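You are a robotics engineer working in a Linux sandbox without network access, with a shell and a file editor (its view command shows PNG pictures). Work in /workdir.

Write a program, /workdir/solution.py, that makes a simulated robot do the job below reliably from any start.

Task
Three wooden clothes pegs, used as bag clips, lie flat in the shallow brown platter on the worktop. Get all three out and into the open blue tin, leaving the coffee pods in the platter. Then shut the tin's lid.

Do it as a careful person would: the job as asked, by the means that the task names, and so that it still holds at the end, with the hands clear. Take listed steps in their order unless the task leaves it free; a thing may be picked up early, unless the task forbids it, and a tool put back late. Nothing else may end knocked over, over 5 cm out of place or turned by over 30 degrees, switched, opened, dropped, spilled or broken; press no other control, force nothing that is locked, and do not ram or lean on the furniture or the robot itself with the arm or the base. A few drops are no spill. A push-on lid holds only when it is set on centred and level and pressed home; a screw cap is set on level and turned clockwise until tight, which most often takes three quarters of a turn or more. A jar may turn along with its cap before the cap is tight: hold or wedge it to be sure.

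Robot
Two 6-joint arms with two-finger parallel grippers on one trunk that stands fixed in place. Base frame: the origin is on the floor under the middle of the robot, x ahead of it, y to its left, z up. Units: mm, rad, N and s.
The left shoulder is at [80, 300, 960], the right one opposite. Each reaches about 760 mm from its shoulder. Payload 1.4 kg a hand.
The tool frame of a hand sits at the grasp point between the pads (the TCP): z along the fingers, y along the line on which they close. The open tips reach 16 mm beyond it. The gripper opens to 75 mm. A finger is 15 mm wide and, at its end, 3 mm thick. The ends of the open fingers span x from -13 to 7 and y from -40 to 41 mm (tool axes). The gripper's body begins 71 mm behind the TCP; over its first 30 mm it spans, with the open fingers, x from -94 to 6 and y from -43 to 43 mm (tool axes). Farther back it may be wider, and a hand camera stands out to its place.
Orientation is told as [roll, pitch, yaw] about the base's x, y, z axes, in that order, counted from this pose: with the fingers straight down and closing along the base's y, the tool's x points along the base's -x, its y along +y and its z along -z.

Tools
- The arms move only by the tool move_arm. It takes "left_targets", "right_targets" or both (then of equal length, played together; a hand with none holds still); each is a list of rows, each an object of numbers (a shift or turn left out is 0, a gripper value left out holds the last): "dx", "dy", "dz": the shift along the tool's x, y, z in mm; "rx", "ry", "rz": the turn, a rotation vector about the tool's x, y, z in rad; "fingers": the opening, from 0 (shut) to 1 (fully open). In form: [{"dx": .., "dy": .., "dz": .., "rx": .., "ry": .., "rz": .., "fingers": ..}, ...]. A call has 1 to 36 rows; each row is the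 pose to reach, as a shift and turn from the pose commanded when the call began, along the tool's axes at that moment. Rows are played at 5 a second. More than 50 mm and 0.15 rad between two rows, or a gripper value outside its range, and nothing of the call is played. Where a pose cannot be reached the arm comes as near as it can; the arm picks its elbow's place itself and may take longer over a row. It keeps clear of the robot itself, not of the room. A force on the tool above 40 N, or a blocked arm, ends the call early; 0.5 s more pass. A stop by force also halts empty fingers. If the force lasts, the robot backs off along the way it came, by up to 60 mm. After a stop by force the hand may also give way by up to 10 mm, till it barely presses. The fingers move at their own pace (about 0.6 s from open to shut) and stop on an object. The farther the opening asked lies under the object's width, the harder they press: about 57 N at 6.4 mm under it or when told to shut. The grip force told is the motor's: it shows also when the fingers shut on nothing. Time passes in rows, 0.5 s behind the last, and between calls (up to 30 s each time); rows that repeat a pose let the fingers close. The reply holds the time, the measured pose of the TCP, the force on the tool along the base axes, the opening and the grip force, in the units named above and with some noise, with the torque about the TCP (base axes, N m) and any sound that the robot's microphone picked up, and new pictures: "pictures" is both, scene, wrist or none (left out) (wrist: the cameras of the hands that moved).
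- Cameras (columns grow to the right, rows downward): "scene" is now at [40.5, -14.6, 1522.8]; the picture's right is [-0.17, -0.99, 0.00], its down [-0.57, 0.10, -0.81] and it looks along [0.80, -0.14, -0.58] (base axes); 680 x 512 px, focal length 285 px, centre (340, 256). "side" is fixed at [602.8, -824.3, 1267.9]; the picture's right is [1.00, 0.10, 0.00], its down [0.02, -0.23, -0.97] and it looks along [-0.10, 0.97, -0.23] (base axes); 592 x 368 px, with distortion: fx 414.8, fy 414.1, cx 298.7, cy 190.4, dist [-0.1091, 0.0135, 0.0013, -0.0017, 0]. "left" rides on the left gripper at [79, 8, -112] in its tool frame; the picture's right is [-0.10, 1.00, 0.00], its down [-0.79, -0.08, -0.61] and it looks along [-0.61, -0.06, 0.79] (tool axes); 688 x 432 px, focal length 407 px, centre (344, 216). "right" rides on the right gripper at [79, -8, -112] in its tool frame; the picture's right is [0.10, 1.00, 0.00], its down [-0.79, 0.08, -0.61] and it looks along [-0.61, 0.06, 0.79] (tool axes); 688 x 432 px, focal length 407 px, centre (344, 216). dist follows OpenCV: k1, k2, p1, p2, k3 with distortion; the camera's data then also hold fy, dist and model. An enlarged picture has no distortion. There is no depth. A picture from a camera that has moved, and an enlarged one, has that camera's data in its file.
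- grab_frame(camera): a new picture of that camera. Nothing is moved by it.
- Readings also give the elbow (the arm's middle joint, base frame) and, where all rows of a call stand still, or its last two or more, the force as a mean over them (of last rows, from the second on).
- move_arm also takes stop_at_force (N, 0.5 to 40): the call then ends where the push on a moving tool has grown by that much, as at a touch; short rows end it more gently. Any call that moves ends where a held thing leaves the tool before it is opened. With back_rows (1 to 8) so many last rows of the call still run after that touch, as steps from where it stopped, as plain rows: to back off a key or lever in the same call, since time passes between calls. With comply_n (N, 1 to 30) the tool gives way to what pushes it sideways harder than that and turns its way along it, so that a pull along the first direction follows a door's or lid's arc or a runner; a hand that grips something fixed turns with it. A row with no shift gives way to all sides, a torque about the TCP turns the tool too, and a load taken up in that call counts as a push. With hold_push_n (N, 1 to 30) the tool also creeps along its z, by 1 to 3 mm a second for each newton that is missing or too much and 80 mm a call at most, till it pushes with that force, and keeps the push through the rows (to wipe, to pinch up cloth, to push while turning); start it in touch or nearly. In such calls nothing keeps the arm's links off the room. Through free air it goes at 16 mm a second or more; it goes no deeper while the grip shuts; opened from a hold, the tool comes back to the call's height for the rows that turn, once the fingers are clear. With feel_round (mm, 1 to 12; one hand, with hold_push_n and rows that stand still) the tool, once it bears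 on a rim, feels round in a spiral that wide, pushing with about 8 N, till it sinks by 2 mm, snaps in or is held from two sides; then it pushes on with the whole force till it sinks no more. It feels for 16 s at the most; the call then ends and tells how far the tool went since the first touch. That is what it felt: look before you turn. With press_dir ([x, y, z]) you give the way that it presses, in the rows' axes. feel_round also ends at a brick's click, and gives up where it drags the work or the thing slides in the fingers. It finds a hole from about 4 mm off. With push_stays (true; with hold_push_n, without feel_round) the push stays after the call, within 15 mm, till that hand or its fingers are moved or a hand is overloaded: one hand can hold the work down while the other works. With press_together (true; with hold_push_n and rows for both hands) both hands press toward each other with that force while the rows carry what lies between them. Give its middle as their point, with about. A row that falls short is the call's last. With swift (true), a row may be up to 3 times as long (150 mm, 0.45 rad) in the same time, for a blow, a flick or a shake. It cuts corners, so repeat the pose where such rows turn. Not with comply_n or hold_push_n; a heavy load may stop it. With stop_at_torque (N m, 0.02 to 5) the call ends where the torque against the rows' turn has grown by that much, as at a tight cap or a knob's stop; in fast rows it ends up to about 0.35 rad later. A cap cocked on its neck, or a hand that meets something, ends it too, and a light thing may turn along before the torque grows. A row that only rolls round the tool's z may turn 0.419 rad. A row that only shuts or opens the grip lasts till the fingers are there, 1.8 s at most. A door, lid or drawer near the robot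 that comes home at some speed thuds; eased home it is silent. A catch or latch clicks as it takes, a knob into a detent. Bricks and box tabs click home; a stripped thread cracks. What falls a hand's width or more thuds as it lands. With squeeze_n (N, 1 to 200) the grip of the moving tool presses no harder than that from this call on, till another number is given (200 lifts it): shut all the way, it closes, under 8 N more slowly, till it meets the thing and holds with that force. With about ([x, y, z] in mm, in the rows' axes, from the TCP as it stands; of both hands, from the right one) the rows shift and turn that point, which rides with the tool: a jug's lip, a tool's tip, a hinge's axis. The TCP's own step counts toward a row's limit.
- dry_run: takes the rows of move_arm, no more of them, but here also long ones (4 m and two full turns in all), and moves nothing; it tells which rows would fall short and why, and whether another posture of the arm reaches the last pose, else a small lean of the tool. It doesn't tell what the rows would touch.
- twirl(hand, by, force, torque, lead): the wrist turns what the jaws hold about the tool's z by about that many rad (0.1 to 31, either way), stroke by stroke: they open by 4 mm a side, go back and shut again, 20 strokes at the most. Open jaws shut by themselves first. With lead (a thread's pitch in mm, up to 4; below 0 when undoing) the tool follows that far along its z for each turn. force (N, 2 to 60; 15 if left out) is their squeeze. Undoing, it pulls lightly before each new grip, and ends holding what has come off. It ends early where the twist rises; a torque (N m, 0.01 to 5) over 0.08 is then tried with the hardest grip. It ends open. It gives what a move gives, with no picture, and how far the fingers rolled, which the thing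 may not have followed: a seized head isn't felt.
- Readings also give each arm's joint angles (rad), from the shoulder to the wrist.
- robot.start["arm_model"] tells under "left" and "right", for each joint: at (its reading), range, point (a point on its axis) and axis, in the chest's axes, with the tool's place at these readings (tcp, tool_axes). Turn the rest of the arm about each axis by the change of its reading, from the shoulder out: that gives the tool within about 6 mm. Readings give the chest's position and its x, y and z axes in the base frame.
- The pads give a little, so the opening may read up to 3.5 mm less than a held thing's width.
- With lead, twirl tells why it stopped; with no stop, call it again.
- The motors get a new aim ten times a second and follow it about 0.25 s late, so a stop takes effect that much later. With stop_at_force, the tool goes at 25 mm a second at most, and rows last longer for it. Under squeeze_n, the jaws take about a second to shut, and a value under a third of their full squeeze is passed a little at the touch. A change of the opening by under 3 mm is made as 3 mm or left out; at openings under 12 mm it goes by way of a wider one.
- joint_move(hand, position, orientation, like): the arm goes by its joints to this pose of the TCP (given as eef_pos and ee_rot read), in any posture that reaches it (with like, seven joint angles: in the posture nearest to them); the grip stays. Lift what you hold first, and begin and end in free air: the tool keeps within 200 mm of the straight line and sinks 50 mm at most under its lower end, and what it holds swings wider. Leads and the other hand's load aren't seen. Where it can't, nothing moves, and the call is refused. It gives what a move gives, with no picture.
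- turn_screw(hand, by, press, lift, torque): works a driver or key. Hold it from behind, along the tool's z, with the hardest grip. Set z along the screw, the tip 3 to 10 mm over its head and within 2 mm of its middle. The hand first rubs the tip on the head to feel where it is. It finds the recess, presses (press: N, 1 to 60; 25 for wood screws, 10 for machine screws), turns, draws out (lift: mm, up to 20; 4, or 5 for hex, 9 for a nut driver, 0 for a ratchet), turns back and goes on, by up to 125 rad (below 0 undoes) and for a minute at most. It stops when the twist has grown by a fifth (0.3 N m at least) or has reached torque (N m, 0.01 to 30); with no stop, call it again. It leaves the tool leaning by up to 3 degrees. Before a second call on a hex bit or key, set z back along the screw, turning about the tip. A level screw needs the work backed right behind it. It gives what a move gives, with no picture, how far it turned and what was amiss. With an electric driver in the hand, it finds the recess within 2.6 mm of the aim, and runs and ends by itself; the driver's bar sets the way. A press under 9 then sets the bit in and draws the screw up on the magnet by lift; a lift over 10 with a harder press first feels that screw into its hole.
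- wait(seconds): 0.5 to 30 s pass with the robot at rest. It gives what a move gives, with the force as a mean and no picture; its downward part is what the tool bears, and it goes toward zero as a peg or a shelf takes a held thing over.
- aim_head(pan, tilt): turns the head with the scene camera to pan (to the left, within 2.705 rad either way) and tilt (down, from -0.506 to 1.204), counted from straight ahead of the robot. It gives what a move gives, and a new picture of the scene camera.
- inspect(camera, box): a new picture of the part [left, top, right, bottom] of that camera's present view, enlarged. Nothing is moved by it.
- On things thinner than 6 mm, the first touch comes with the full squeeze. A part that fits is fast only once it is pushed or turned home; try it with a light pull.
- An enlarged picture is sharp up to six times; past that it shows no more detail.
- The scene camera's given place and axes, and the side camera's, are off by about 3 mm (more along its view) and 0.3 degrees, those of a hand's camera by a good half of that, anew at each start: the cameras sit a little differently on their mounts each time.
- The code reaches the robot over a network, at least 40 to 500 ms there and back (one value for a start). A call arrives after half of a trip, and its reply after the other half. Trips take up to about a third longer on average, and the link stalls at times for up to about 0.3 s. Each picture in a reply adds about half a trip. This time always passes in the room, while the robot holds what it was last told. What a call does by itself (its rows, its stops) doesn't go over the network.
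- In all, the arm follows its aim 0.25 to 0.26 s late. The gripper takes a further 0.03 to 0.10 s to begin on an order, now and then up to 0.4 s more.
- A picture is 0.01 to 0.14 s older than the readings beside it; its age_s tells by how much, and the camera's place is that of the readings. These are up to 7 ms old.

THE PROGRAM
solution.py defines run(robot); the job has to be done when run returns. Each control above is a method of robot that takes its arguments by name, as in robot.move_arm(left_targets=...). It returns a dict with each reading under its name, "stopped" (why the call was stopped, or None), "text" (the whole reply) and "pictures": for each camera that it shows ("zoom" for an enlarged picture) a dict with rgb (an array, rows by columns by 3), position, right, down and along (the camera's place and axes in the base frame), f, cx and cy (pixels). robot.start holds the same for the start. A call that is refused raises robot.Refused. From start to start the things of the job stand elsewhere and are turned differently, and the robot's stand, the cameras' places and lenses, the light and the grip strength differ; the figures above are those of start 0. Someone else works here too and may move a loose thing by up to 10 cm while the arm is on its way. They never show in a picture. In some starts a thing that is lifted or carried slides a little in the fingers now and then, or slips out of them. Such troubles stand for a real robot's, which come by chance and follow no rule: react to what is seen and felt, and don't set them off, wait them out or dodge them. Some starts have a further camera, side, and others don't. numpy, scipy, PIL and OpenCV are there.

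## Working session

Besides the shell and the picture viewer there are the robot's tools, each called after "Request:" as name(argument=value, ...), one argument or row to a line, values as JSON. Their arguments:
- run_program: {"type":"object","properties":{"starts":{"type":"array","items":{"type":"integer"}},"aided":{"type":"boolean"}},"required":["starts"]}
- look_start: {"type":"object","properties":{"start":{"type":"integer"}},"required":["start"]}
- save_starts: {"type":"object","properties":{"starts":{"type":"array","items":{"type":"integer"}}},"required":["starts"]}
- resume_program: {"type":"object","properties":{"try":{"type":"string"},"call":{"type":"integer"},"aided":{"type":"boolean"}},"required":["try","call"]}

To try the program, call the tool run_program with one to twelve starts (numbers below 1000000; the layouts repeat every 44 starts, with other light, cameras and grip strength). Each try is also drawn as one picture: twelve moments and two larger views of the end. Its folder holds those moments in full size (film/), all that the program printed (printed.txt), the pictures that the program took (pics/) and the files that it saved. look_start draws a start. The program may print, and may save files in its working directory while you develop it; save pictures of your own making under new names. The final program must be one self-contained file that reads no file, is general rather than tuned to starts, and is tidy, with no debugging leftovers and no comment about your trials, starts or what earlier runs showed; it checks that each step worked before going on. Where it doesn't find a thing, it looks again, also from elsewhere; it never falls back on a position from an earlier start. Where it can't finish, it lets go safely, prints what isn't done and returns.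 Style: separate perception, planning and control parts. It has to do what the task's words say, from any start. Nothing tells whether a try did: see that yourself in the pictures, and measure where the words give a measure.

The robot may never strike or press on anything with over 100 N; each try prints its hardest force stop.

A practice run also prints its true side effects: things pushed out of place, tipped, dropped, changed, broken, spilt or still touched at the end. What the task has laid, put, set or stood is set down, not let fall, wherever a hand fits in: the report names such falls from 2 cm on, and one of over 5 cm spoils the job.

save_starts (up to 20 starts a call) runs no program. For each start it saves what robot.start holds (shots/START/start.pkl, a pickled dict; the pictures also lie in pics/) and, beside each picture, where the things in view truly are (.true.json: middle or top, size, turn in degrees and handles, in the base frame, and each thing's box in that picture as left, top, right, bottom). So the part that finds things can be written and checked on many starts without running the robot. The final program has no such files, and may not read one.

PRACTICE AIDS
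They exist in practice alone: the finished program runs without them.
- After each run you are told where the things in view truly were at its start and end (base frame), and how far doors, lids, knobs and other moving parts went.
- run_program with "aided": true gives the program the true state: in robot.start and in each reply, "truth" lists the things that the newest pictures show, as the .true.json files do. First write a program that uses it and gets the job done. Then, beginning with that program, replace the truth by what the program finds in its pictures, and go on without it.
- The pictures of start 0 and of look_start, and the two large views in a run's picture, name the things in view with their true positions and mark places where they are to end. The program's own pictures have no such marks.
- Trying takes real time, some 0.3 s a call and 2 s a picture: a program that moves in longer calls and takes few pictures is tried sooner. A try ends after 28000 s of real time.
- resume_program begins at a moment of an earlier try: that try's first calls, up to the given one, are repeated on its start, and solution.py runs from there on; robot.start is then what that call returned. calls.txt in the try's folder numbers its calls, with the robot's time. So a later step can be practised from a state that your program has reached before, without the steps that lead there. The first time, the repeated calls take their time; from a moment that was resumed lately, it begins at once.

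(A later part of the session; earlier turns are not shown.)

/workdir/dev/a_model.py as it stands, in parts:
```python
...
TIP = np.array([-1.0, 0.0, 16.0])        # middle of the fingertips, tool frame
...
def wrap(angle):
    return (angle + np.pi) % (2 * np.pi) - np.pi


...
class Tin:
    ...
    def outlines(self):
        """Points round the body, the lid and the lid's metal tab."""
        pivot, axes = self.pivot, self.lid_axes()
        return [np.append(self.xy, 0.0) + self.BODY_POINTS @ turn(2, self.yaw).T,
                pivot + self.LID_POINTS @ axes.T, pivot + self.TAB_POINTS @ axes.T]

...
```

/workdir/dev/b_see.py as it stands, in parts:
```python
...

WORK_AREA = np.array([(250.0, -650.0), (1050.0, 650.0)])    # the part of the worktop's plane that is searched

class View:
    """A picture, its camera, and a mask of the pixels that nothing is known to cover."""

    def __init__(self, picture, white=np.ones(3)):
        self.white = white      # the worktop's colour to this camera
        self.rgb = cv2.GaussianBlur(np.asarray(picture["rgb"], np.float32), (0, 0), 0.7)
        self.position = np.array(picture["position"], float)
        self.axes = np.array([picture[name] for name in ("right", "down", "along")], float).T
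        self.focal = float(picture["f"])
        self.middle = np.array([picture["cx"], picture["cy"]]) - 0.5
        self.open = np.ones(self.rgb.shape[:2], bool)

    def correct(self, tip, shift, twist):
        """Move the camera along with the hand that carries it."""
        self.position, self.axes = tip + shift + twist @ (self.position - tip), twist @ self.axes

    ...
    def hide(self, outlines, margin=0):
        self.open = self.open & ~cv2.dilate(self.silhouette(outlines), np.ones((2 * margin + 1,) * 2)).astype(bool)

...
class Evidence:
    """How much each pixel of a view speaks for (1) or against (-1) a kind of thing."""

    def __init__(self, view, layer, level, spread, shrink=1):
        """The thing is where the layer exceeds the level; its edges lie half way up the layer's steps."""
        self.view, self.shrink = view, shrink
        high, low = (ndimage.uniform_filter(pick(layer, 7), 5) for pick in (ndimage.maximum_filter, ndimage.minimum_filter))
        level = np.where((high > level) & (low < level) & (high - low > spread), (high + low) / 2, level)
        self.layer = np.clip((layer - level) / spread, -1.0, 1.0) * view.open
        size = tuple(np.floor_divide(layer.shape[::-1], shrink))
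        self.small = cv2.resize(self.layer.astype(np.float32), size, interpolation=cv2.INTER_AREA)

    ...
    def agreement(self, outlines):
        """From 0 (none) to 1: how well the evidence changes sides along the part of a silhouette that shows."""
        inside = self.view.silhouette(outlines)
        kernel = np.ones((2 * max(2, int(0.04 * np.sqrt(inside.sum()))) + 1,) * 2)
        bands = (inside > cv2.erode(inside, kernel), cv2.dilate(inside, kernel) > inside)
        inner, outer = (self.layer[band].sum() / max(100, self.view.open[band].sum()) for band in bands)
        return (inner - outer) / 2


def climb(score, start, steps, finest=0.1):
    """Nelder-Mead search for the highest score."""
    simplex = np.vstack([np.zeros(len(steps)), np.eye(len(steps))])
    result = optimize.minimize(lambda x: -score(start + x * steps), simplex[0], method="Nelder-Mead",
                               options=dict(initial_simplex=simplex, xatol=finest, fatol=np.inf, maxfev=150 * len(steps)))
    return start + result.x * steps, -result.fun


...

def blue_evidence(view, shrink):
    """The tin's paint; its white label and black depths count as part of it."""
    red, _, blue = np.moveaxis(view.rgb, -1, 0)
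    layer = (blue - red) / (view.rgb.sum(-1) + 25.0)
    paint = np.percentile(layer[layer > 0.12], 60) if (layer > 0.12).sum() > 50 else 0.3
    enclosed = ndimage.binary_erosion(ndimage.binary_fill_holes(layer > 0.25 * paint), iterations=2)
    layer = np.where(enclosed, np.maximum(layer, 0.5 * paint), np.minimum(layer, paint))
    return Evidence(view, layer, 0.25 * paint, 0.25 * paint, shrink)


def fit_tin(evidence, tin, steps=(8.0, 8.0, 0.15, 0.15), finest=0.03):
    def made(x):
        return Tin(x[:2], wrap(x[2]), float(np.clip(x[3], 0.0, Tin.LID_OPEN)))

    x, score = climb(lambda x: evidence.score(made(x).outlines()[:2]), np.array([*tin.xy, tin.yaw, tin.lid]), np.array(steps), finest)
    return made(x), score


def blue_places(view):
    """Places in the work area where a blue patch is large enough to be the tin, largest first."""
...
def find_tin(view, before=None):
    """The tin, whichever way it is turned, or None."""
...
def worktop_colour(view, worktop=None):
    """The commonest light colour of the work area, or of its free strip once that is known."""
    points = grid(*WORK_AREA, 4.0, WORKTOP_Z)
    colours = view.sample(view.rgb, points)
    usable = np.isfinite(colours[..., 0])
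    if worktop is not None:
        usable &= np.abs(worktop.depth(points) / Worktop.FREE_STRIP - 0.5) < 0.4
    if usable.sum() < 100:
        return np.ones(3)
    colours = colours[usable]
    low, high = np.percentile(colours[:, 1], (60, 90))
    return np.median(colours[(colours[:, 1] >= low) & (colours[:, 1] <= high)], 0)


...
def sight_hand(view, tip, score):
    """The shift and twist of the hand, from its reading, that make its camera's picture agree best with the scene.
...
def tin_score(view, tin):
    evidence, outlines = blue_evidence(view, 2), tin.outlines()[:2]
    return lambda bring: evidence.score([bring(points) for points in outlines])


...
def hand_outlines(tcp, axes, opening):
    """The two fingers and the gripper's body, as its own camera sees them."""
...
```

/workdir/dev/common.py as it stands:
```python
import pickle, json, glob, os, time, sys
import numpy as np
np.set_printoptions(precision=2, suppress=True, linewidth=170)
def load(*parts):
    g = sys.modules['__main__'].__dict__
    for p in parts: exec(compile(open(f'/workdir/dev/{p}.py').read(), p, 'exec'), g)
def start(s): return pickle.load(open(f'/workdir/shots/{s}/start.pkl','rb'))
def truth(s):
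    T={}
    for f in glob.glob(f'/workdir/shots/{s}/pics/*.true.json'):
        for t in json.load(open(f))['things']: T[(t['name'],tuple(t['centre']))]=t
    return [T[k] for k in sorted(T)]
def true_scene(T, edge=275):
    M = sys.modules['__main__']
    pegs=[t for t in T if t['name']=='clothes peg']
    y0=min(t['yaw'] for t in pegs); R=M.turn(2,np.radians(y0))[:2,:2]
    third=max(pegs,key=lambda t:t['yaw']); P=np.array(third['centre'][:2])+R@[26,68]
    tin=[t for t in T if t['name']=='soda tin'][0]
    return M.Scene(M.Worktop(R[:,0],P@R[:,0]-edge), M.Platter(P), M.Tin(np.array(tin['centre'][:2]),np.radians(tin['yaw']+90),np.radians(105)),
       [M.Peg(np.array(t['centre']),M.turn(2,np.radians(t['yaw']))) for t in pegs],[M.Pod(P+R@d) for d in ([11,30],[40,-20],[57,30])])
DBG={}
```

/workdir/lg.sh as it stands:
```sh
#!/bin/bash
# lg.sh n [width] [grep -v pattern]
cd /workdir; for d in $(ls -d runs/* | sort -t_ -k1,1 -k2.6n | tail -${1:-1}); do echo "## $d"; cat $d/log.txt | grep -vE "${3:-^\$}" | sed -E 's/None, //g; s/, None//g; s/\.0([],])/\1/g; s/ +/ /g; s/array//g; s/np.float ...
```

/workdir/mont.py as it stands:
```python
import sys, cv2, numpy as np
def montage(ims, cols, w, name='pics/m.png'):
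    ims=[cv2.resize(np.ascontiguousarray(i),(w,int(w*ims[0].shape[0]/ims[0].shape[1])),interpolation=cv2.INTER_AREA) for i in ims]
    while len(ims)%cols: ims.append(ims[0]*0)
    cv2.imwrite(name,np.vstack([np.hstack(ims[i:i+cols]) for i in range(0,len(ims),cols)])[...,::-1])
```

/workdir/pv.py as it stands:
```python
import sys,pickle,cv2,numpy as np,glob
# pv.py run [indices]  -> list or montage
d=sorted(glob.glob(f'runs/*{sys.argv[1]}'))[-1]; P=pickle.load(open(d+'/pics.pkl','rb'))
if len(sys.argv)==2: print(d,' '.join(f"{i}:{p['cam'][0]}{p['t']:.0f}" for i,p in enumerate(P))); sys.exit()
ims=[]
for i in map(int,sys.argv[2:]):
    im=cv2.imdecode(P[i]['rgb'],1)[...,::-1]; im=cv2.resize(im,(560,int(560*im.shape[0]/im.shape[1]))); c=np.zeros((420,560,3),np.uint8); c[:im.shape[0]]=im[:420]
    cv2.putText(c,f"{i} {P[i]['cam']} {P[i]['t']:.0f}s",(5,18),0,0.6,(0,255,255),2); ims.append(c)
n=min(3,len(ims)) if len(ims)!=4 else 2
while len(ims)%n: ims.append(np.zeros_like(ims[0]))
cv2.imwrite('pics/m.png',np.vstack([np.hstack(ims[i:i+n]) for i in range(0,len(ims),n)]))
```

```bash
cd /workdir; ./lg.sh 4 170 'found True|confirm|there|refit|grip '
```

```text
## runs/013_start0
8 TRUE tin ([545, -63], -90.0)
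8 lookout right [766.8 -90.3 892.9] True 26 [ 590.3 -157.2 1110.9 0.7 -0.2 -1.6]
17 sight platter [ 3.4 2.3 -6.4] [-0.7 3.5 -0.6] 0.59
25 scene [546.9 -63.7] 0 99 [ 760.8 -130. ] [[707, -105], [704, -145], [733, -199]] 2 stowed 0
25 peg right [ 733.4 -198.5 891. ] -1 2 126 35
34 sight platter [ 0.5 -5. -13. ] [1.9 3.1 0.2] 0.44
47 touch True [6.2 1.8 0.2]
55 sight tin [ -2.5 -4.3 -10.5] [0.6 0.4 0.7] 0.83
55 release True 196 drop 39
64 deep [ 0.3 0.3 -0.6] 11.3
76 scene [546.4 -63.5] -1 100 [ 759.4 -130.5] [[706, -105], [703, -145]] 2 stowed 1
76 peg right [ 702.9 -145.4 891. ] -1 11 187 38
86 sight platter [ 1.1 -4.8 -13. ] [1.5 3. 0.2] 0.58
97 touch True [ 3.4 0.6 -1.9]
107 sight tin [-2.7 -6.8 -9.9] [-1. 0.3 0.1] 0.83
107 release True 178 drop 37
119 deep [0.8 0.8 0.8] 11.3
132 scene [547.4 -64.3] 0 101 [ 759.1 -131.2] [[706, -106]] 2 stowed 2
132 peg right [ 705.7 -106. 891. ] -1 286 161 37
141 sight platter [2.5 0.6 4.1] [ 3.3 -2.7 0.2] 0.34
141 Setback: the peg is not where it was
151 lookout right [767.1 -91.2 893.1] True 33 [ 595.3 -178.3 1038.8 0.6 0.4 1.6]
158 sight platter [-0. -0.3 -3.1] [ 2. 3. -0.8] 0.63
165 scene [547.6 -64.5] 0 99 [ 758.7 -131.1] [[707, -105]] 3 stowed 2
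165 peg right [ 706.8 -104.9 891. ] 13 283 168 38
172 sight platter [ 3.3 -3.8 -14.2] [ 1. 3. -0.3] 0.39
184 touch True [ 2. 1.5 -2.1]
194 sight tin [ -2.2 -4.1 -10.7] [ 0.9 0.3 -0.9] 0.83
194 release True 245 drop 41
208 deep [ 0.2 0. -1.3] 11.3
221 scene [548.1 -65. ] 1 99 [ 758.7 -131.1] [] 3 stowed 3
221 shut left True 57
234 sight tin [-8.3 1.6 4.2] [ 0.7 -6.6 -1.3] 0.8
234 track (([-0.1, -0.2]), -1) 0.73
248 touch True [ 3.3 -1.8 6.9]
263 pressed True [ 2.2 -0.7 4.5]
272 TRUE tin ([549, -67], -88.0)
272 scene [553. -68.2] 0 0 [ 759.3 -131.4] [] 3 stowed 3
The pegs are in the tin and its lid is shut.
## runs/013_start8
8 TRUE tin ([591, 23], 71.0)
8 lookout right [738.3 37.5 893.8] True 39 [ 645.3 -135.2 1098.3 1.1 0.7 2. ]
16 sight platter [ 3.2 -6.9 2.1] [ 0.6 -0.3 0.6] 0.53
25 scene [594.9 21.3] 163 105 [814. 18.5] [[760, 44], [759, 4], [795, -49]] 3 stowed 0
25 option [('tin', ([ 0.1, -42. ]))] []
25 option [('tin', ([-0.1, 42. ]))] []
25 option [('tin', ([ 0.3, -84. ]))] []
25 option [('tin', ([-0.3, 84. ]))] []
25 option [('tin', ([ 0.4, -126. ]))] []
25 option [('tin', ([ -0.4, 126. ]))] []
25 option [('tin', ([ 0.6, -168. ]))] []
25 option [('tin', ([ -0.6, 168. ]))] []
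25 option [('tin', ([ 0.7, -210. ]))] []
25 option [('tin', ([ -0.7, 210. ]))] []
25 option [('tin', ([ -0.4, 126. ])), ('platter', ([-50. , -0.2]))] []
25 option [('tin', ([ 0.6, -168. ])), ('platter', ([-50. , -0.2]))] []
25 option [('tin', ([ -0.6, 168. ])), ('platter', ([-50. , -0.2]))] []
25 option [('tin', ([ 0.7, -210. ])), ('platter', ([-50. , -0.2]))] []
25 option [('tin', ([ -0.7, 210. ])), ('platter', ([-50. , -0.2]))] []
25 option [('tin', ([ 0.7, -210. ])), ('platter', ([-95. , -0.3]))] [('r', 11, 72), ('r', 7, 70), ('r', 14, 68)]
25 slide tin [ 0.7 -210. ] right True 19 [3. 1. 0. 0.1]
35 sight tin [-0.3 -7.4 2.7] [-2. 0.3 -1.4] 0.55
42 pinch 7.5 [ 1.2 -0.8 0.5]
53 slid [-2.5 -0.4 -2.2]
62 TRUE tin ([588, -180], 75.0)
62 scene [ 593.4 -182.2] 165 105 [815.1 18.6] [[788, -50], [760, 3], [758, 43]] 3 stowed 0
62 option [('tin', ([ 0.1, -42. ]))] []
62 option [('tin', ([-0.1, 42. ]))] []
62 option [('platter', ([-50. , -0.2]))] []
62 option [('platter', ([-50. , -0.2]))] []
62 option [('tin', ([ 0.3, -84. ]))] []
62 option [('tin', ([-0.3, 84. ]))] []
62 option [('platter', ([-95. , -0.3]))] [('r', 10, 67), ('r', 6, 68), ('r', 16, 72)]
62 slide platter [-95. -0.3] left True 0 [12. -1. 0. -0.]
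76 sight platter [ 4.5 -0.3 -1.7] [-2. 0.1 1. ] 0.45
88 pinch 5.8 [ 0.4 -0.2 0.1]
96 slid [ 0.5 1.2 -1. ]
106 scene [ 593.6 -182.7] 164 105 [721.2 26.4] [[695, -43], [664, 10], [665, 49]] 3 stowed 0
106 peg right [665. 49.5 891. ] -2 12 256 67
117 sight platter [ 0.3 -4.8 -1.7] [ 0.1 -0.6 0. ] 0.5
129 touch True [2.9 0.6 2.1]
138 sight tin [ 3.3 -4. 3.4] [-0.1 -0.5 -0.6] 0.89
138 release True 240 drop 67
149 deep [-0.1 -0.7 0.5] 11.4
160 scene [ 594.9 -182.9] 164 105 [718.8 26.4] [[703, -42], [661, 9]] 3 stowed 1
160 peg right [661.1 8.7 891. ] -1 6 306 68
170 sight platter [-0.6 -1.7 -1.4] [-0.1 -0.5 0.3] 0.59
180 touch True [ 4.8 2.6 -0.5]
189 sight tin [ 4.6 -4.1 3.2] [ 0.2 -0.3 -0.7] 0.91
189 release True 296 drop 68
201 deep [ 0.4 -0.1 -1.9] 11.4
212 scene [ 594.2 -183.7] 163 105 [716.4 25.4] [[694, -44]] 3 stowed 2
212 peg right [693.6 -43.9 891. ] -19 13 362 72
221 sight platter [-0.7 -1.5 -0.5] [ 0.1 -0.3 0.2] 0.44
233 touch True [ 2.5 1.7 -4.7]
244 sight tin [ 2.5 -7.1 3.8] [-0.1 -0.1 -1.4] 0.76
244 release True 331 drop 72
256 deep [-1. -0.6 -7.1] 11.5
267 scene [ 592.6 -184.2] 165 105 [715.6 25. ] [] 3 stowed 3
267 slide platter [93.9 -7.8] left True 1 [12. -1. 0. -0.]
275 sight platter [ 3.1 -2.9 -1.8] [-1. -0.1 1. ] 0.46
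286 pinch 4.2 [ 1.7 -0.7 1.4]
293 slid [-0.1 2.6 0.6]
303 scene [ 592. -184.3] 164 105 [810. 29.2] [] 3 stowed 3
303 slide tin [ 1.5 203.5] right True 19 [3. 1. 0. 0.1]
310 sight tin [ 0.7 -7. 3.8] [-2. -0.4 -3.3] 0.56
319 pinch 7.5 [-2.5 0.2 -1. ]
330 slid [ 1.5 -0.2 1.7]
341 TRUE tin ([588, 22], 77.0)
341 scene [593.6 21. ] 168 105 [809.5 29.1] [] 3 stowed 3
341 shut left True 5
351 sight tin [-1.2 1.6 -1.8] [0.2 0.8 1. ] 0.86
351 track (([2.2, 1.8]), -3) 0.65
365 touch True [ 5.6 -2.3 4.2]
371 pressed True [1.9 0.3 0.7]
373 ! 184 left hand out of reach, approached as far as the arm can: row 5 (row 5: the arm is stretched; short by 7.0 mm and 0.0 rad)
381 scene [594.6 20.1] 168 0 [809.5 29.1] [] 3 stowed 3
The pegs are in the tin and its lid is shut.
## runs/013_start13
8 TRUE tin ([629, 82], -133.0)
8 scene [632.4 87.9] -45 104 [ 860.3 -125.1] [[835, -193], [806, -140], [804, -100]] 3 stowed 0
8 option [('tin', ([ -0.1, -42. ]))] []
8 option [('tin', ([ 0.1, 42. ]))] []
8 option [('platter', ([-50. , 0.2]))] []
8 option [('platter', ([-50. , 0.2]))] []
8 option [('tin', ([ -0.3, -84. ]))] []
8 option [('platter', ([-95. , 0.3]))] [('r', 1, 105), ('r', 1, 106), ('r', 6, 104)]
8 slide platter [-95. 0.3] right True 0 [12. 1. 0. -0.]
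24 sight platter [ 0.8 -1.3 -3. ] [2.2 0.2 0.7] 0.49
37 pinch 6.7 [ 2.7 0.6 -0.3]
45 slid [ 0.6 -0.7 -1.9]
55 scene [631.3 87.5] -45 104 [ 766.3 -131.5] [[706, -145], [736, -199], [712, -105]] 3 stowed 0
55 peg right [ 712. -105.4 891. ] -19 2 402 106
67 sight platter [ 1.1 1. -5.9] [2.2 0.3 0.8] 0.51
81 touch True [ 0.6 -0.2 -2. ]
92 sight tin [-3.6 1.2 -3.1] [-1.8 -0.3 -0.3] 0.67
92 release True 400 drop 106
103 deep [ 0.8 -0.4 -0.6] 11.4
115 scene [632.2 87.6] -46 103 [ 765.7 -131.5] [[708, -145], [735, -199]] 5 stowed 1
115 peg right [ 708.1 -145.2 891. ] -19 1 401 106
127 sight platter [ 1.5 2.1 -5.1] [2.2 0.1 0. ] 0.59
139 touch True [ 1.5 1.3 -2.3]
150 sight tin [-2.6 -2.7 2.5] [-3.4 -0.3 -5.4] 0.69
150 release True 400 drop 104
162 deep [ 0.1 -1. 0.9] 11.4
175 scene [632. 87.9] -45 104 [ 764. -131.6] [[733, -200]] 5 stowed 2
175 peg right [ 733. -199.6 891. ] -19 6 396 103
185 sight platter [ 0.4 2.3 -3.6] [2.6 0. 0.2] 0.53
196 touch True [ 0.5 0.2 -3.7]
206 sight tin [-3.5 1. -3.6] [-2.3 -0.4 -0.1] 0.65
206 release True 398 drop 104
219 deep [ 0.2 0.2 -2.8] 11.4
232 scene [631.9 87.1] -45 104 [ 763. -131.6] [] 5 stowed 3
232 slide platter [94. 6.3] right True 0 [12. 1. 0. -0.]
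239 sight platter [ 1.9 1.2 -3. ] [1.8 0.2 0.1] 0.52
251 pinch 5.8 [0.9 0.8 0.9]
259 slid [0.3 1.8 1.6]
270 scene [631.7 86.5] -44 103 [ 857. -127.2] [] 4 stowed 3
270 shut right True 31
282 sight tin [-5.2 -2.8 4.7] [-0.8 -0. -0.5] 0.79
282 track (([1.3, 0.8]), 0) 0.78
299 touch True [ 5.2 3.2 10.8]
316 STOP 153 stopped in row 3 (right hand): the arm was blocked (hand on something outside); the commanded pose is now the measured one
316 pressed False [11.2 7.6 16.2]
326 scene [635.1 88.4] -45 0 [ 857. -127.] [] 3 stowed 3
326 shut left True 3
337 sight tin [-22.6 7.4 -1.1] [5.9 8.9 0.2] 0.41
337 track (([0.2, 0.7]), 0) 0.84
353 touch True [-0.3 -3.1 14.9]
361 pressed True [ 4.3 -6.1 13.1]
371 TRUE tin ([632, 79], -130.0)
371 scene [636.2 84.3] -41 0 [ 857. -127.] [] 3 stowed 3
The pegs are in the tin and its lid is shut.
## runs/013_start39
8 TRUE tin ([529, 152], 66.0)
8 lookout left [659. 187. 893.9] True 19 [ 567.3 225.4 1119.9 0.6 0.1 1.7]
19 sight platter [-11.9 4.9 0.1] [-0.8 0.1 2.5] 0.6
28 scene [522.5 156. ] 151 105 [748. 174.6] [[692, 198], [689, 159], [720, 105]] 3 stowed 0
28 peg left [691.9 198.5 891. ] -20 330 101 29
34 sight platter [-11.4 5.8 -1.4] [-1.1 1.1 2.8] 0.61
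49 touch True [ 4.5 -1.2 -0.3]
59 sight tin [-9. 4.9 3. ] [ 0.1 -0.4 -2.9] 0.73
59 release True 83 drop 28
75 deep [ 0. -0.3 4.9] 11.5
88 scene [522.5 155.8] 151 105 [747.4 174.5] [[720, 105], [689, 159]] 3 stowed 1
88 option [('tin', ([ -0.1, -42. ]))] [('l', 248, 33)]
88 option [('tin', ([ 0.1, 42. ]))] []
88 option [('tin', ([ -0.3, -84. ]))] []
88 option [('tin', ([ 0.3, 84. ]))] [('l', 61, 32), ('l', 20, 61)]
88 option [('tin', ([ -0.4, -126. ]))] []
88 option [('tin', ([ 0.4, 126. ]))] [('l', 1, 31), ('l', 20, 29)]
88 slide tin [ 0.4 126. ] right True 21 [ 3. 1. 0. -0.]
107 sight tin [-19.4 4.4 2.5] [1.2 2.1 4.6] 0.43
107 Setback: the tin is not where it was
115 scene [523.3 156.1] 150 105 [747.9 174.5] [[720, 105], [689, 159]] 3 stowed 1
115 option [('tin', ([ -0.1, -42. ]))] [('l', 269, 33)]
115 option [('tin', ([ 0.1, 42. ]))] [('l', 365, 73), ('l', 206, 30)]
115 option [('tin', ([ -0.3, -84. ]))] []
115 option [('tin', ([ 0.3, 84. ]))] [('l', 13, 30), ('l', 21, 61)]
115 slide tin [ 0.3 84. ] right True 21 [ 3. 1. 0. -0.]
131 sight tin [-18.4 6. 2.7] [1.4 2.3 4.8] 0.5
131 Setback: the tin is not where it was
140 scene [522.3 155.9] 151 105 [747.4 174.5] [[720, 105], [689, 159]] 3 stowed 1
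140 option [('tin', ([ -0.1, -42. ]))] [('l', 252, 33)]
140 option [('tin', ([ 0.1, 42. ]))] [('l', 508, 73)]
140 option [('tin', ([ -0.3, -84. ]))] []
140 option [('tin', ([ 0.3, 84. ]))] [('l', 59, 32), ('l', 20, 57)]
140 slide tin [ 0.3 84. ] right True 21 [ 3. 1. 0. -0.]
155 sight tin [-19.6 4.9 2.4] [1.2 2. 4.5] 0.41
155 Setback: the tin is not where it was
164 scene [522.5 156. ] 151 105 [747.4 174.5] [[720, 105], [689, 159]] 3 stowed 1
164 option [('tin', ([ -0.1, -42. ]))] [('l', 251, 33)]
164 option [('tin', ([ 0.1, 42. ]))] []
164 option [('tin', ([ -0.3, -84. ]))] []
164 option [('tin', ([ 0.3, 84. ]))] [('l', 60, 32), ('l', 21, 61)]
164 slide tin [ 0.3 84. ] right True 21 [ 3. 1. 0. -0.]
179 sight tin [-19.5 4.7 2.9] [1.2 2.1 4.5] 0.53
191 pinch 7.4 [ 1.7 0.4 -2.2]
198 slid [ 2.3 -2.7 0.4]
209 TRUE tin ([531, 229], 58.0)
218 Setback: the tin or the platter is not to be seen
229 Setback: the tin or the platter is not to be seen
240 Setback: the tin or the platter is not to be seen
252 Setback: the tin or the platter is not to be seen
263 Setback: the tin or the platter is not to be seen
274 Setback: the tin or the platter is not to be seen
286 Setback: the tin or the platter is not to be seen
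297 Setback: the tin or the platter is not to be seen
308 Setback: the tin or the platter is not to be seen
320 Setback: the tin or the platter is not to be seen
331 Setback: the tin or the platter is not to be seen
342 Setback: the tin or the platter is not to be seen
353 Setback: the tin or the platter is not to be seen
364 Setback: the tin or the platter is not to be seen
376 Setback: the tin or the platter is not to be seen
387 Setback: the tin or the platter is not to be seen
398 Setback: the tin or the platter is not to be seen
409 Setback: the tin or the platter is not to be seen
420 Setback: the tin or the platter is not to be seen
Not done: 2 peg(s) still lie outside the tin; the lid is not shut
```

```bash
cd /workdir; python3 pv.py 013_start39 | cut -c1-420; python3 pv.py 013_start13 | tail -c 200
```

```text
runs/013_start39 0:s8 1:z8 2:z8 3:l8 4:r8 5:l19 6:l34 7:l59 8:l64 9:s88 10:z88 11:z88 12:r107 13:s115 14:z115 15:z115 16:r131 17:s140 18:z140 19:z140 20:r155 21:s164 22:z164 23:z164 24:r179 25:s209 26:z209 27:s212 28:z212 29:s215 30:z215 31:s218 32:z218 33:s220 34:z220 35:s223 36:z223 37:s226 38:z226 39:s229 40:z229 41:s232 42:z232 43:s234 44:z234 45:s238 46:z238 47:s240 48:z240 49:s243 50:z243 51:s246 52:z246 53:s24
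16:r150 17:r155 18:s175 19:z175 20:z175 21:r185 22:r206 23:r211 24:s232 25:z232 26:z232 27:r239 28:s270 29:z270 30:z270 31:r282 32:z282 33:s326 34:z326 35:z326 36:l337 37:z337 38:s371 39:z371 40:z371
```

```bash
cd /workdir; python3 pv.py 013_start39 12 22 25 26 28 30
```

```text
(no output)
```

View /workdir/pics/m.png

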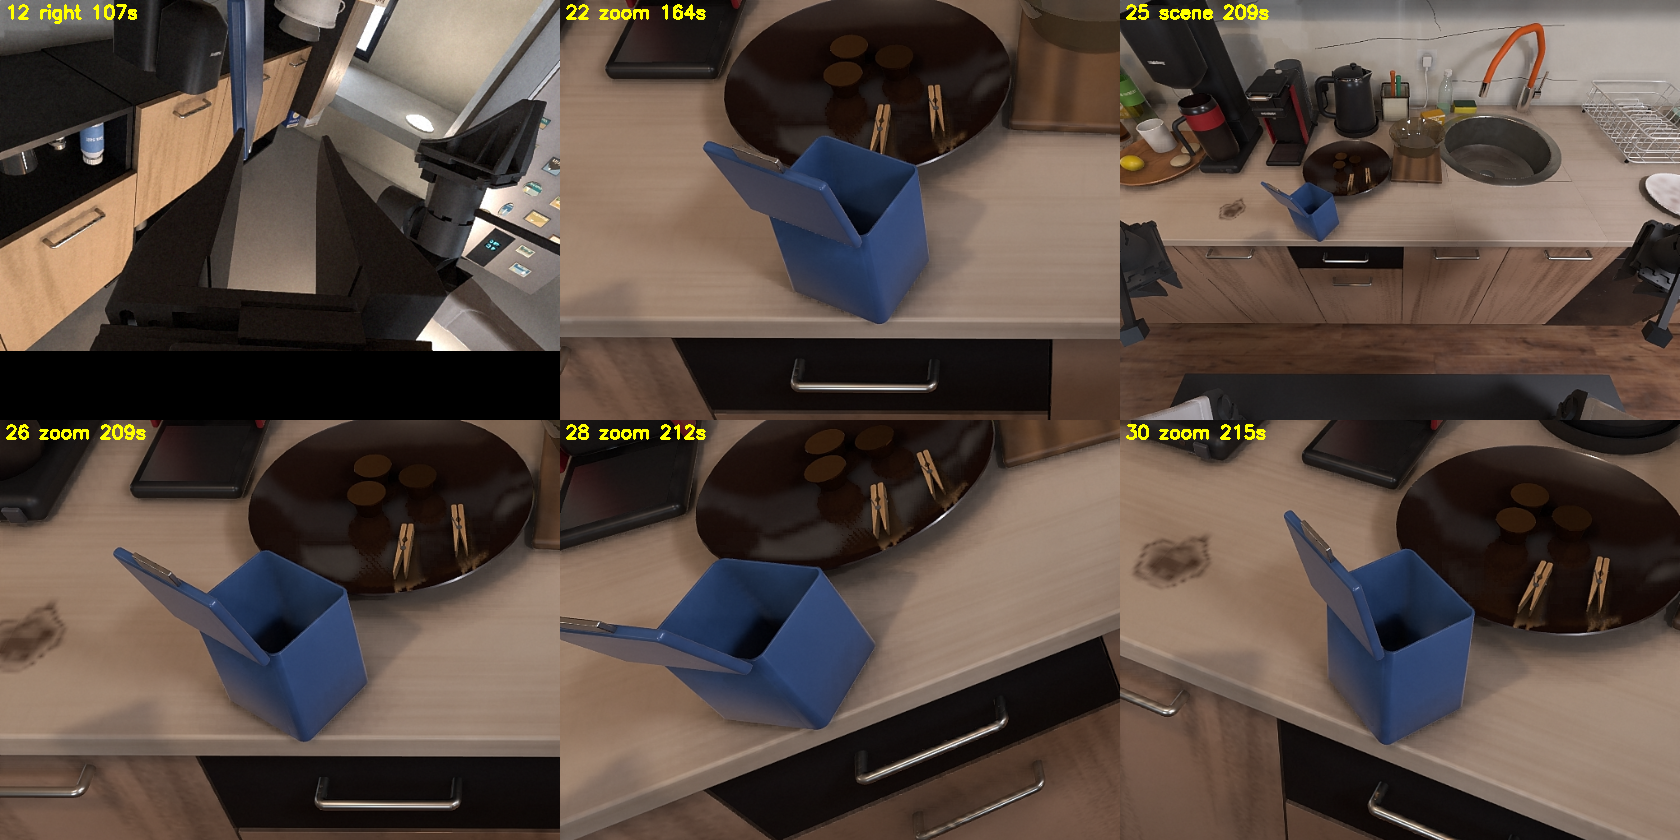

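```bash
cd /workdir; cat >> dev/common.py <<'E'

def log(*a): print(*a)
def pics(run):
    import cv2
    P=pickle.load(open(sorted(glob.glob(f'/workdir/runs/*{run}'))[-1]+'/pics.pkl','rb'))
    for p in P: p['rgb']=cv2.imdecode(p['rgb'],1)
    return P
E
cat > t1.py <<'E'
import sys; sys.path.insert(0,'dev')
from common import *
load('a_model','b_see','c_plan')
P=pics('013_start39')
for i in (22,26,28,30):
    v=View(P[i]); pl=blue_places(v)
    coarse=blue_evidence(v,4)
    fits=sorted((fit_tin(coarse,Tin(pl[0],yaw,lid),(20,20,.3,.1),.2) for yaw in np.arange(8)*np.pi/4 for lid in (Tin.LID_OPEN,.4)),key=lambda f:-f[1])
    print(i,pl,[(np.round(t.xy),round(np.degrees(t.yaw)),round(np.degrees(t.lid)),round(s)) for t,s in fits[:4]])
    t=find_tin(v); print('  ',t,DBG['tin'])
E
python3 t1.py
```

```text
22 [array([505.34, 152.21])] [(array([523., 157.]), 147, 105, 27622), (array([522., 156.]), 147, 105, 27393), (array([522., 156.]), 149, 105, 27373), (array([523., 156.]), 147, 105, 27303)]
   Tin(xy=array([522.5 , 155.97]), yaw=np.float64(2.6403980371416598), lid=1.8325957145940461) 0.5543403802110451
26 [array([509.24, 223.02])] [(array([526., 232.]), -42, 1, 22868), (array([524., 231.]), -42, 0, 22628), (array([527., 232.]), 138, 105, 22536), (array([528., 229.]), 133, 103, 22309)]
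   None 0.4414481482802044
28 [array([513.77, 225.57])] [(array([531., 233.]), 138, 105, 29382), (array([532., 232.]), 135, 103, 29283), (array([531., 235.]), -39, 0, 28697), (array([530., 234.]), -45, 0, 28643)]
   None 0.412195605537385
30 [array([504.5 , 219.09])] [(array([524., 230.]), -46, 0, 21790), (array([523., 230.]), -46, 0, 21784), (array([522., 231.]), 137, 105, 21743), (array([520., 229.]), 133, 0, 21455)]
   None 0.4593103366450168
```

```bash
cd /workdir; cat > t2.py <<'E'
import sys; sys.path.insert(0,'dev')
from common import *
from mont import montage
load('a_model','b_see','c_plan')
ims=[]
for r,i in [('013_start39',26),('013_start39',12),('013_start13',36)]:
    p=pics(r)[i]; v=View(p); red,_,blue=np.moveaxis(v.rgb,-1,0); L=(blue-red)/(v.rgb.sum(-1)+25)
    e=blue_evidence(v,1)
    f=lambda a: cv2.resize(a,(560,400))
    ims+=[f(p['rgb']),f(cv2.applyColorMap(np.clip((L+0.2)/0.6*255,0,255).astype(np.uint8),cv2.COLORMAP_TURBO)[...,::-1]),f(np.dstack([((e.layer+1)*127).astype(np.uint8)]*3))]
montage(ims,3,480)
E
python3 t2.py
```

```text
(no output)
```

View /workdir/pics/m.png

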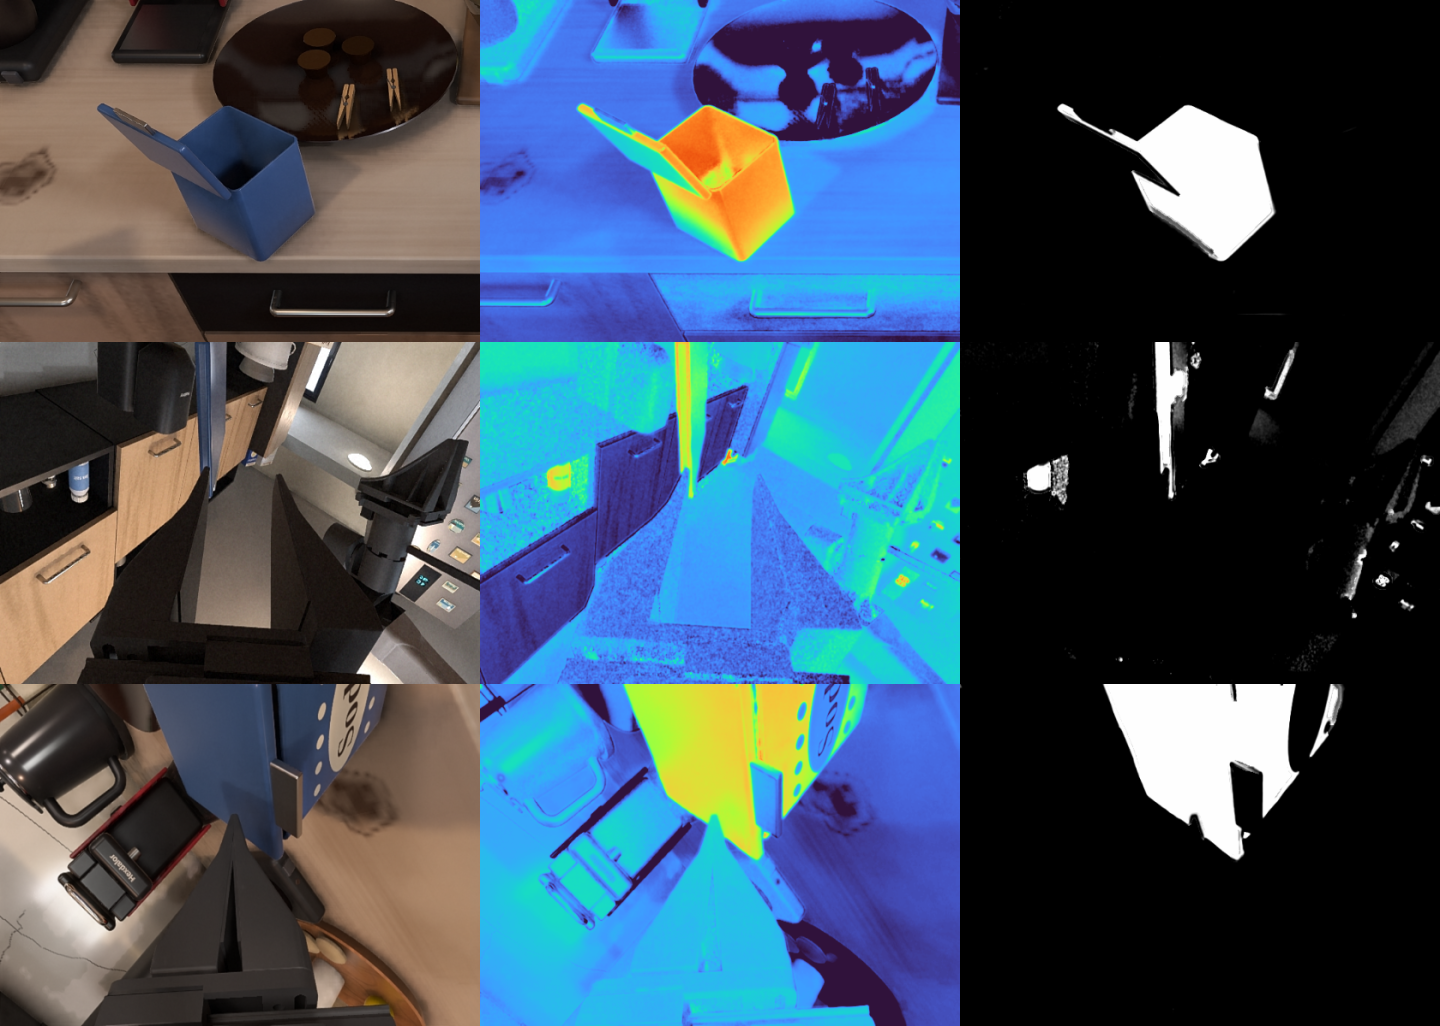

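```bash
cd /workdir; cat t_sight.py; ls data; python3 pv.py 013_start0
```

```text
import os; os.environ['OMP_NUM_THREADS']='1'
import sys; sys.path.insert(0,'dev')
from common import *
from mont import *
load('a_model','b_see')
np.set_printoptions(precision=0); ims=[]
def draw(v,im,outs,bring,col):
    for p in outs: cv2.polylines(im,[cv2.convexHull(np.round(np.clip(v.project(bring(p)),-5e3,5e3)).astype(np.int32))],True,col)
for f in sorted(glob.glob('data/009*.pkl')+glob.glob('data/010*.pkl')):
    S=pickle.load(open(f,'rb')); o=f[14:-4].ljust(3); sc=true_scene(S['truth'])
    for k in ('view','above','behind'):
        if k not in S: continue
        c=S[k]; tt=[t for t in c['truth'] if t['name']=='soda tin']; tin=Tin(np.array(tt[0]['centre'][:2]),np.radians(tt[0]['yaw']+90),np.radians(105)) if tt else sc.tin
        v=View(c); tcp,ax=c['pose']; tip=tcp+ax@TIP; v.hide(hand_outlines(tcp,ax,c['w']),3); t0=time.time()
        sh,tw=sight_hand(v,tip,platter_score(v,sc) if k=='view' else tin_score(v,tin))
        o+=f" | {k} {c['hand'][0]} {sh} {np.degrees(Rotation.from_matrix(tw).as_rotvec())} {DBG['sight'][1]-DBG['sight'][0]:.0f}"
        bring=lambda p: tip+(p-tip-sh)@tw; im=(c['rgb']*np.where(v.open,1,0.5)[...,None]).astype(np.uint8)
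        outs=[sc.platter.outline()]+[p.outline() for p in sc.pods]+[x for p in sc.pegs for x in p.faces()] if k=='view' else tin.outlines()
        draw(v,im,outs,bring,(0,255,0)); ims.append(im)
    print(o,f'{time.time()-t0:.1f}s')
montage(ims[:12],3,500)
007_start30.pkl
007_start33.pkl
008_start13.pkl
008_start17.pkl
009_start0.pkl
009_start1.pkl
009_start10.pkl
009_start12.pkl
009_start13.pkl
009_start17.pkl
009_start2.pkl
009_start27.pkl
009_start39.pkl
009_start4.pkl
009_start5.pkl
009_start8.pkl
010_start22.pkl
010_start36.pkl
010_start44.pkl
010_start54.pkl
010_start57.pkl
010_start61.pkl
runs/013_start0 0:s8 1:z8 2:z8 3:l8 4:r8 5:r17 6:r34 7:r55 8:r58 9:s76 10:z76 11:z76 12:r86 13:r107 14:r112 15:s132 16:z132 17:z132 18:r141 19:s151 20:z151 21:z151 22:r158 23:r172 24:r194 25:r198 26:s221 27:z221 28:z221 29:l234 30:z234 31:s272 32:z272 33:z272
```

```bash
cd /workdir; python3 - <<'E'
p='/workdir/dev/b_see.py'; s=open(p).read()
s=s.replace('''    def __init__(self, view, layer, level, spread, shrink=1):
        """The thing is where the layer exceeds the level; its edges lie half way up the layer's steps."""''','''    def __init__(self, view, layer, level, spread, shrink=1, least=-1.0):
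        """The thing is where the layer exceeds the level; its edges lie half way up the layer's steps."""''')
s=s.replace("np.clip((layer - level) / spread, -1.0, 1.0) * view.open","np.clip((layer - level) / spread, least, 1.0) * view.open")
a=s.index("        bands = (inside >"); b=s.index("def climb")
s=s[:a]+'''        inner, outer = (self.layer[band] for band in (inside > cv2.erode(inside, kernel), cv2.dilate(inside, kernel) > inside))
        return (inner.sum() / (np.abs(inner).sum() + 30.0) - outer.sum() / (np.abs(outer).sum() + 30.0)) / 2


'''+s[b:]
a=s.index("def blue_evidence"); b=s.index("def fit_tin")
s=s[:a]+'''def blueness(rgb):
    return (rgb[..., 2] - rgb[..., 0]) / (rgb.sum(-1) + 25.0)


def blue_evidence(view, shrink):
    """The tin's paint. Its label, its depths and its sheen look grey, so only warm colours count fully against it."""
    layer = blueness(view.rgb)
    paint = np.percentile(layer[layer > 0.12], 60) if (layer > 0.12).sum() > 50 else 0.3
    least = -np.clip((blueness(view.white) + GREY - layer) / 0.07, SOFT, 1.0)
    enclosed = ndimage.binary_erosion(ndimage.binary_fill_holes(layer > 0.25 * paint), iterations=2)
    layer = np.where(enclosed, np.maximum(layer, 0.5 * paint), np.minimum(layer, paint))
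    return Evidence(view, layer, 0.25 * paint, 0.25 * paint, shrink, least)


'''+s[b:]
s=s.replace("WORK_AREA =","GREY, SOFT = 0.1, 0.25\nWORK_AREA =",1)
s=s.replace('''    def __init__(self, picture, white=np.ones(3)):
        self.white = white      # the worktop's colour to this camera
''','''    def __init__(self, picture, white=None):
''').replace('''        self.open = np.ones(self.rgb.shape[:2], bool)
''','''        self.open = np.ones(self.rgb.shape[:2], bool)
        self.white = worktop_colour(self) if white is None else white     # the worktop's colour to this camera
''')
s=s.replace("        return np.ones(3)\n    colours","        return WORKTOP_COLOUR\n    colours").replace("WORK_AREA =","WORKTOP_COLOUR = np.array([190.0, 165.0, 150.0])\nWORK_AREA =",1)
open(p,'w').write(s)
E
cat > t3.py <<'E'
import os; os.environ['OMP_NUM_THREADS']='1'
import sys; sys.path.insert(0,'dev')
from common import *
load('a_model','b_see','c_plan')
np.set_printoptions(precision=0)
def one(f):
    global SOFT
    S=pickle.load(open(f,'rb')); o=f[14:-4].ljust(3); sc=true_scene(S['truth'])
    white=worktop_colour(View(S['scene']),sc.worktop); o+=f' {blueness(white):.2f} {blueness(View(S["scene"]).white):.2f}'
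    for k in ('ztin',):
        for SOFT in (1.0,0.25):
            t=find_tin(View(S[k],white)); o+=f" {t and t.xy-sc.tin.xy} {t and round(np.degrees(wrap(t.yaw-sc.tin.yaw)))} {t and round(np.degrees(t.lid))} {DBG['tin']:.2f}"
    for k in ('above','behind'):
        if k not in S: continue
        c=S[k]; tt=[t for t in c['truth'] if t['name']=='soda tin']; tin=Tin(np.array(tt[0]['centre'][:2]),np.radians(tt[0]['yaw']+90),np.radians(105)) if tt else sc.tin
        o+=f"\n      {k} {c['hand'][0]}"
        for SOFT in (1.0,0.25):
            v=View(c,white); tcp,ax=c['pose']; tip=tcp+ax@TIP; v.hide(hand_outlines(tcp,ax,c['w']),3)
            sh,tw=sight_hand(v,tip,tin_score(v,tin)); v.correct(tip,sh,tw)
            o+=f" {sh} {np.degrees(Rotation.from_matrix(tw).as_rotvec())} {blue_evidence(v,1).agreement(tin.outlines()[:2]):.2f} |"
    return o.replace('. ',' ').replace('.]',']').replace('  ',' ').replace('  ',' ').replace('\n',' ')
from multiprocessing import Pool
with Pool(2) as p:
    for l in p.imap(one, sorted(glob.glob('data/009*.pkl')+glob.glob('data/010*.pkl'))): print(l,flush=True)
P=pics('013_start39'); w=View(P[25]).white
for i in (22,26,28,30):
    t=find_tin(View(P[i],w)); print(t and (t.xy,round(np.degrees(t.yaw)),round(np.degrees(t.lid))),round(DBG['tin'],2))
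E
time python3 t3.py
```

```text
0 -0.11 -0.14 [ 1 -1] -1 100 0.85 [ 1 -1] 0 101 0.87   above r [-1 -6 -8] [1 3 0] 0.95 | [-1 -6 -9] [1 3 0] 0.97 |   behind r [ 17 -14 -14] [-1 -7 -5] 0.40 | [-2 -4 -0] [1 2 1] 0.88 |
1 -0.11 -0.13 [ 8 -1] 0 103 0.78 [ 8 -0] 0 105 0.85   behind r [-5 -1 6] [ 0 -4 0] 0.91 | [-4 1 6] [ 0 -4 -0] 0.92 |
10 -0.12 -0.14 [-0 3] 2 103 0.74 [-0 3] 2 102 0.82   above l [-2 -1 -1] [-1 2 2] 0.93 | [-2 -1 -2] [-1 2 2] 0.95 |   behind l [-5 11 7] [-3 2 1] 0.68 | [-2 6 7] [-3 2 -0] 0.82 |
12 -0.08 -0.11 [3 1] 2 102 0.75 [2 0] 2 103 0.79   behind l [-5 8 3] [-1 1 1] 0.79 | [-2 5 3] [-1 1 1] 0.85 |
13 -0.10 -0.13 [3 5] -2 103 0.86 [2 5] -2 103 0.88   behind r [-4 -9 3] [1 0 1] 0.78 | [-3 -8 1] [1 2 1] 0.86 |
17 -0.11 -0.14 [-2 -2] -1 105 0.69 [-2 -2] -1 105 0.77   behind l [ -3 4 -12] [ 2 2 -2] 0.95 | [ -2 4 -12] [ 2 2 -2] 0.96 |
2 -0.11 -0.12 [ 4 -2] 1 102 0.69 [ 5 -2] 0 102 0.80   above l [-9 3 3] [-0 0 -2] 0.88 | [-8 4 2] [-1 0 -2] 0.89 |   behind l [-10 1 -6] [ 2 1 -1] 0.87 | [-9 1 -6] [ 2 1 -1] 0.89 |
27 -0.13 -0.12 [5 8] 0 105 0.82 [5 8] 0 103 0.89   above r [-3 -6 -6] [ 4 3 -2] 0.96 | [-3 -6 -6] [ 4 3 -2] 0.97 |   behind r [ -0 -21 4] [ 6 3 -2] 0.72 | [ 1 -19 2] [ 5 3 -2] 0.79 |
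39 -0.08 -0.10 [-8 3] 0 105 0.60 [-8 2] 1 105 0.62   above l [-4 -2 10] [-1 2 3] 0.87 | [-5 -1 10] [-1 2 2] 0.89 |   behind l [-5 4 2] [-2 1 2] 0.91 | [-5 5 3] [-2 2 2] 0.92 |
4 -0.06 -0.10 [1 1] -1 105 0.74 [-0 1] -1 105 0.77   behind r [ 4 -10 -3] [-3 2 -3] 0.59 | [ 4 -9 -4] [-3 2 -3] 0.62 |
5 -0.11 -0.13 [ 6 -1] 1 105 0.79 [ 6 -1] 1 105 0.87   above r [-6 4 15] [ 3 -2 -2] 0.84 | [-5 4 14] [ 3 -2 -2] 0.88 |   behind r [-6 -0 18] [ 2 -3 -1] 0.85 | [-6 -0 18] [ 2 -2 -1] 0.87 |
8 -0.08 -0.11 [ 4 -2] 2 105 0.72 [ 4 -2] 2 105 0.75   behind l [-5 4 -2] [-0 1 -0] 0.93 | [-4 4 -2] [-0 1 -0] 0.94 |
22 -0.05 -0.08 [ 3 -5] -2 105 0.72 [ 3 -5] -2 105 0.74   behind l [-11 18 -11] [ 3 2 -4] 0.54 | [ -8 14 -12] [ 2 3 -3] 0.67 |
36 -0.08 -0.06 [ 0 -3] -2 105 0.72 [-1 -4] -1 105 0.77   behind r [-8 -7 5] [ 1 0 -2] 0.43 | [-8 -7 6] [ 1 1 -2] 0.49 |
44 -0.11 -0.15 [6 4] 0 101 0.86 [6 4] 0 101 0.88   above r [ 0 -11 -8] [0 3 0] 0.92 | [ 0 -11 -8] [0 3 0] 0.96 |   behind r [-1 -7 2] [1 2 1] 0.84 | [-2 -7 3] [1 2 1] 0.91 |
54 -0.12 -0.17 [3 1] 1 104 0.75 [3 1] 1 104 0.84   above l [-5 0 -1] [-1 1 2] 0.93 | [-4 0 -1] [-1 2 2] 0.96 |   behind l [-8 10 6] [-4 2 2] 0.69 | [-4 7 6] [-3 1 1] 0.81 |
57 -0.11 -0.12 [-4 2] -2 102 0.80 [-4 2] -2 102 0.83   behind r [ -5 -11 6] [ 2 -3 1] 0.80 | [ -2 -10 4] [1 0 1] 0.85 |
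61 -0.08 -0.12 [-4 2] 0 105 0.64 [-6 1] -1 105 0.67   behind l [ 1 2 -13] [ 3 2 -2] 0.95 | [ 2 2 -13] [ 3 2 -2] 0.95 |
(array([522., 155.]), 153, 105) 0.64
(array([525., 232.]), 144, 105) 0.62
(array([530., 234.]), 145, 105) 0.65
(array([522., 230.]), 145, 105) 0.63
real	0m31.885s
user	0m56.824s
sys	0m0.966s
```

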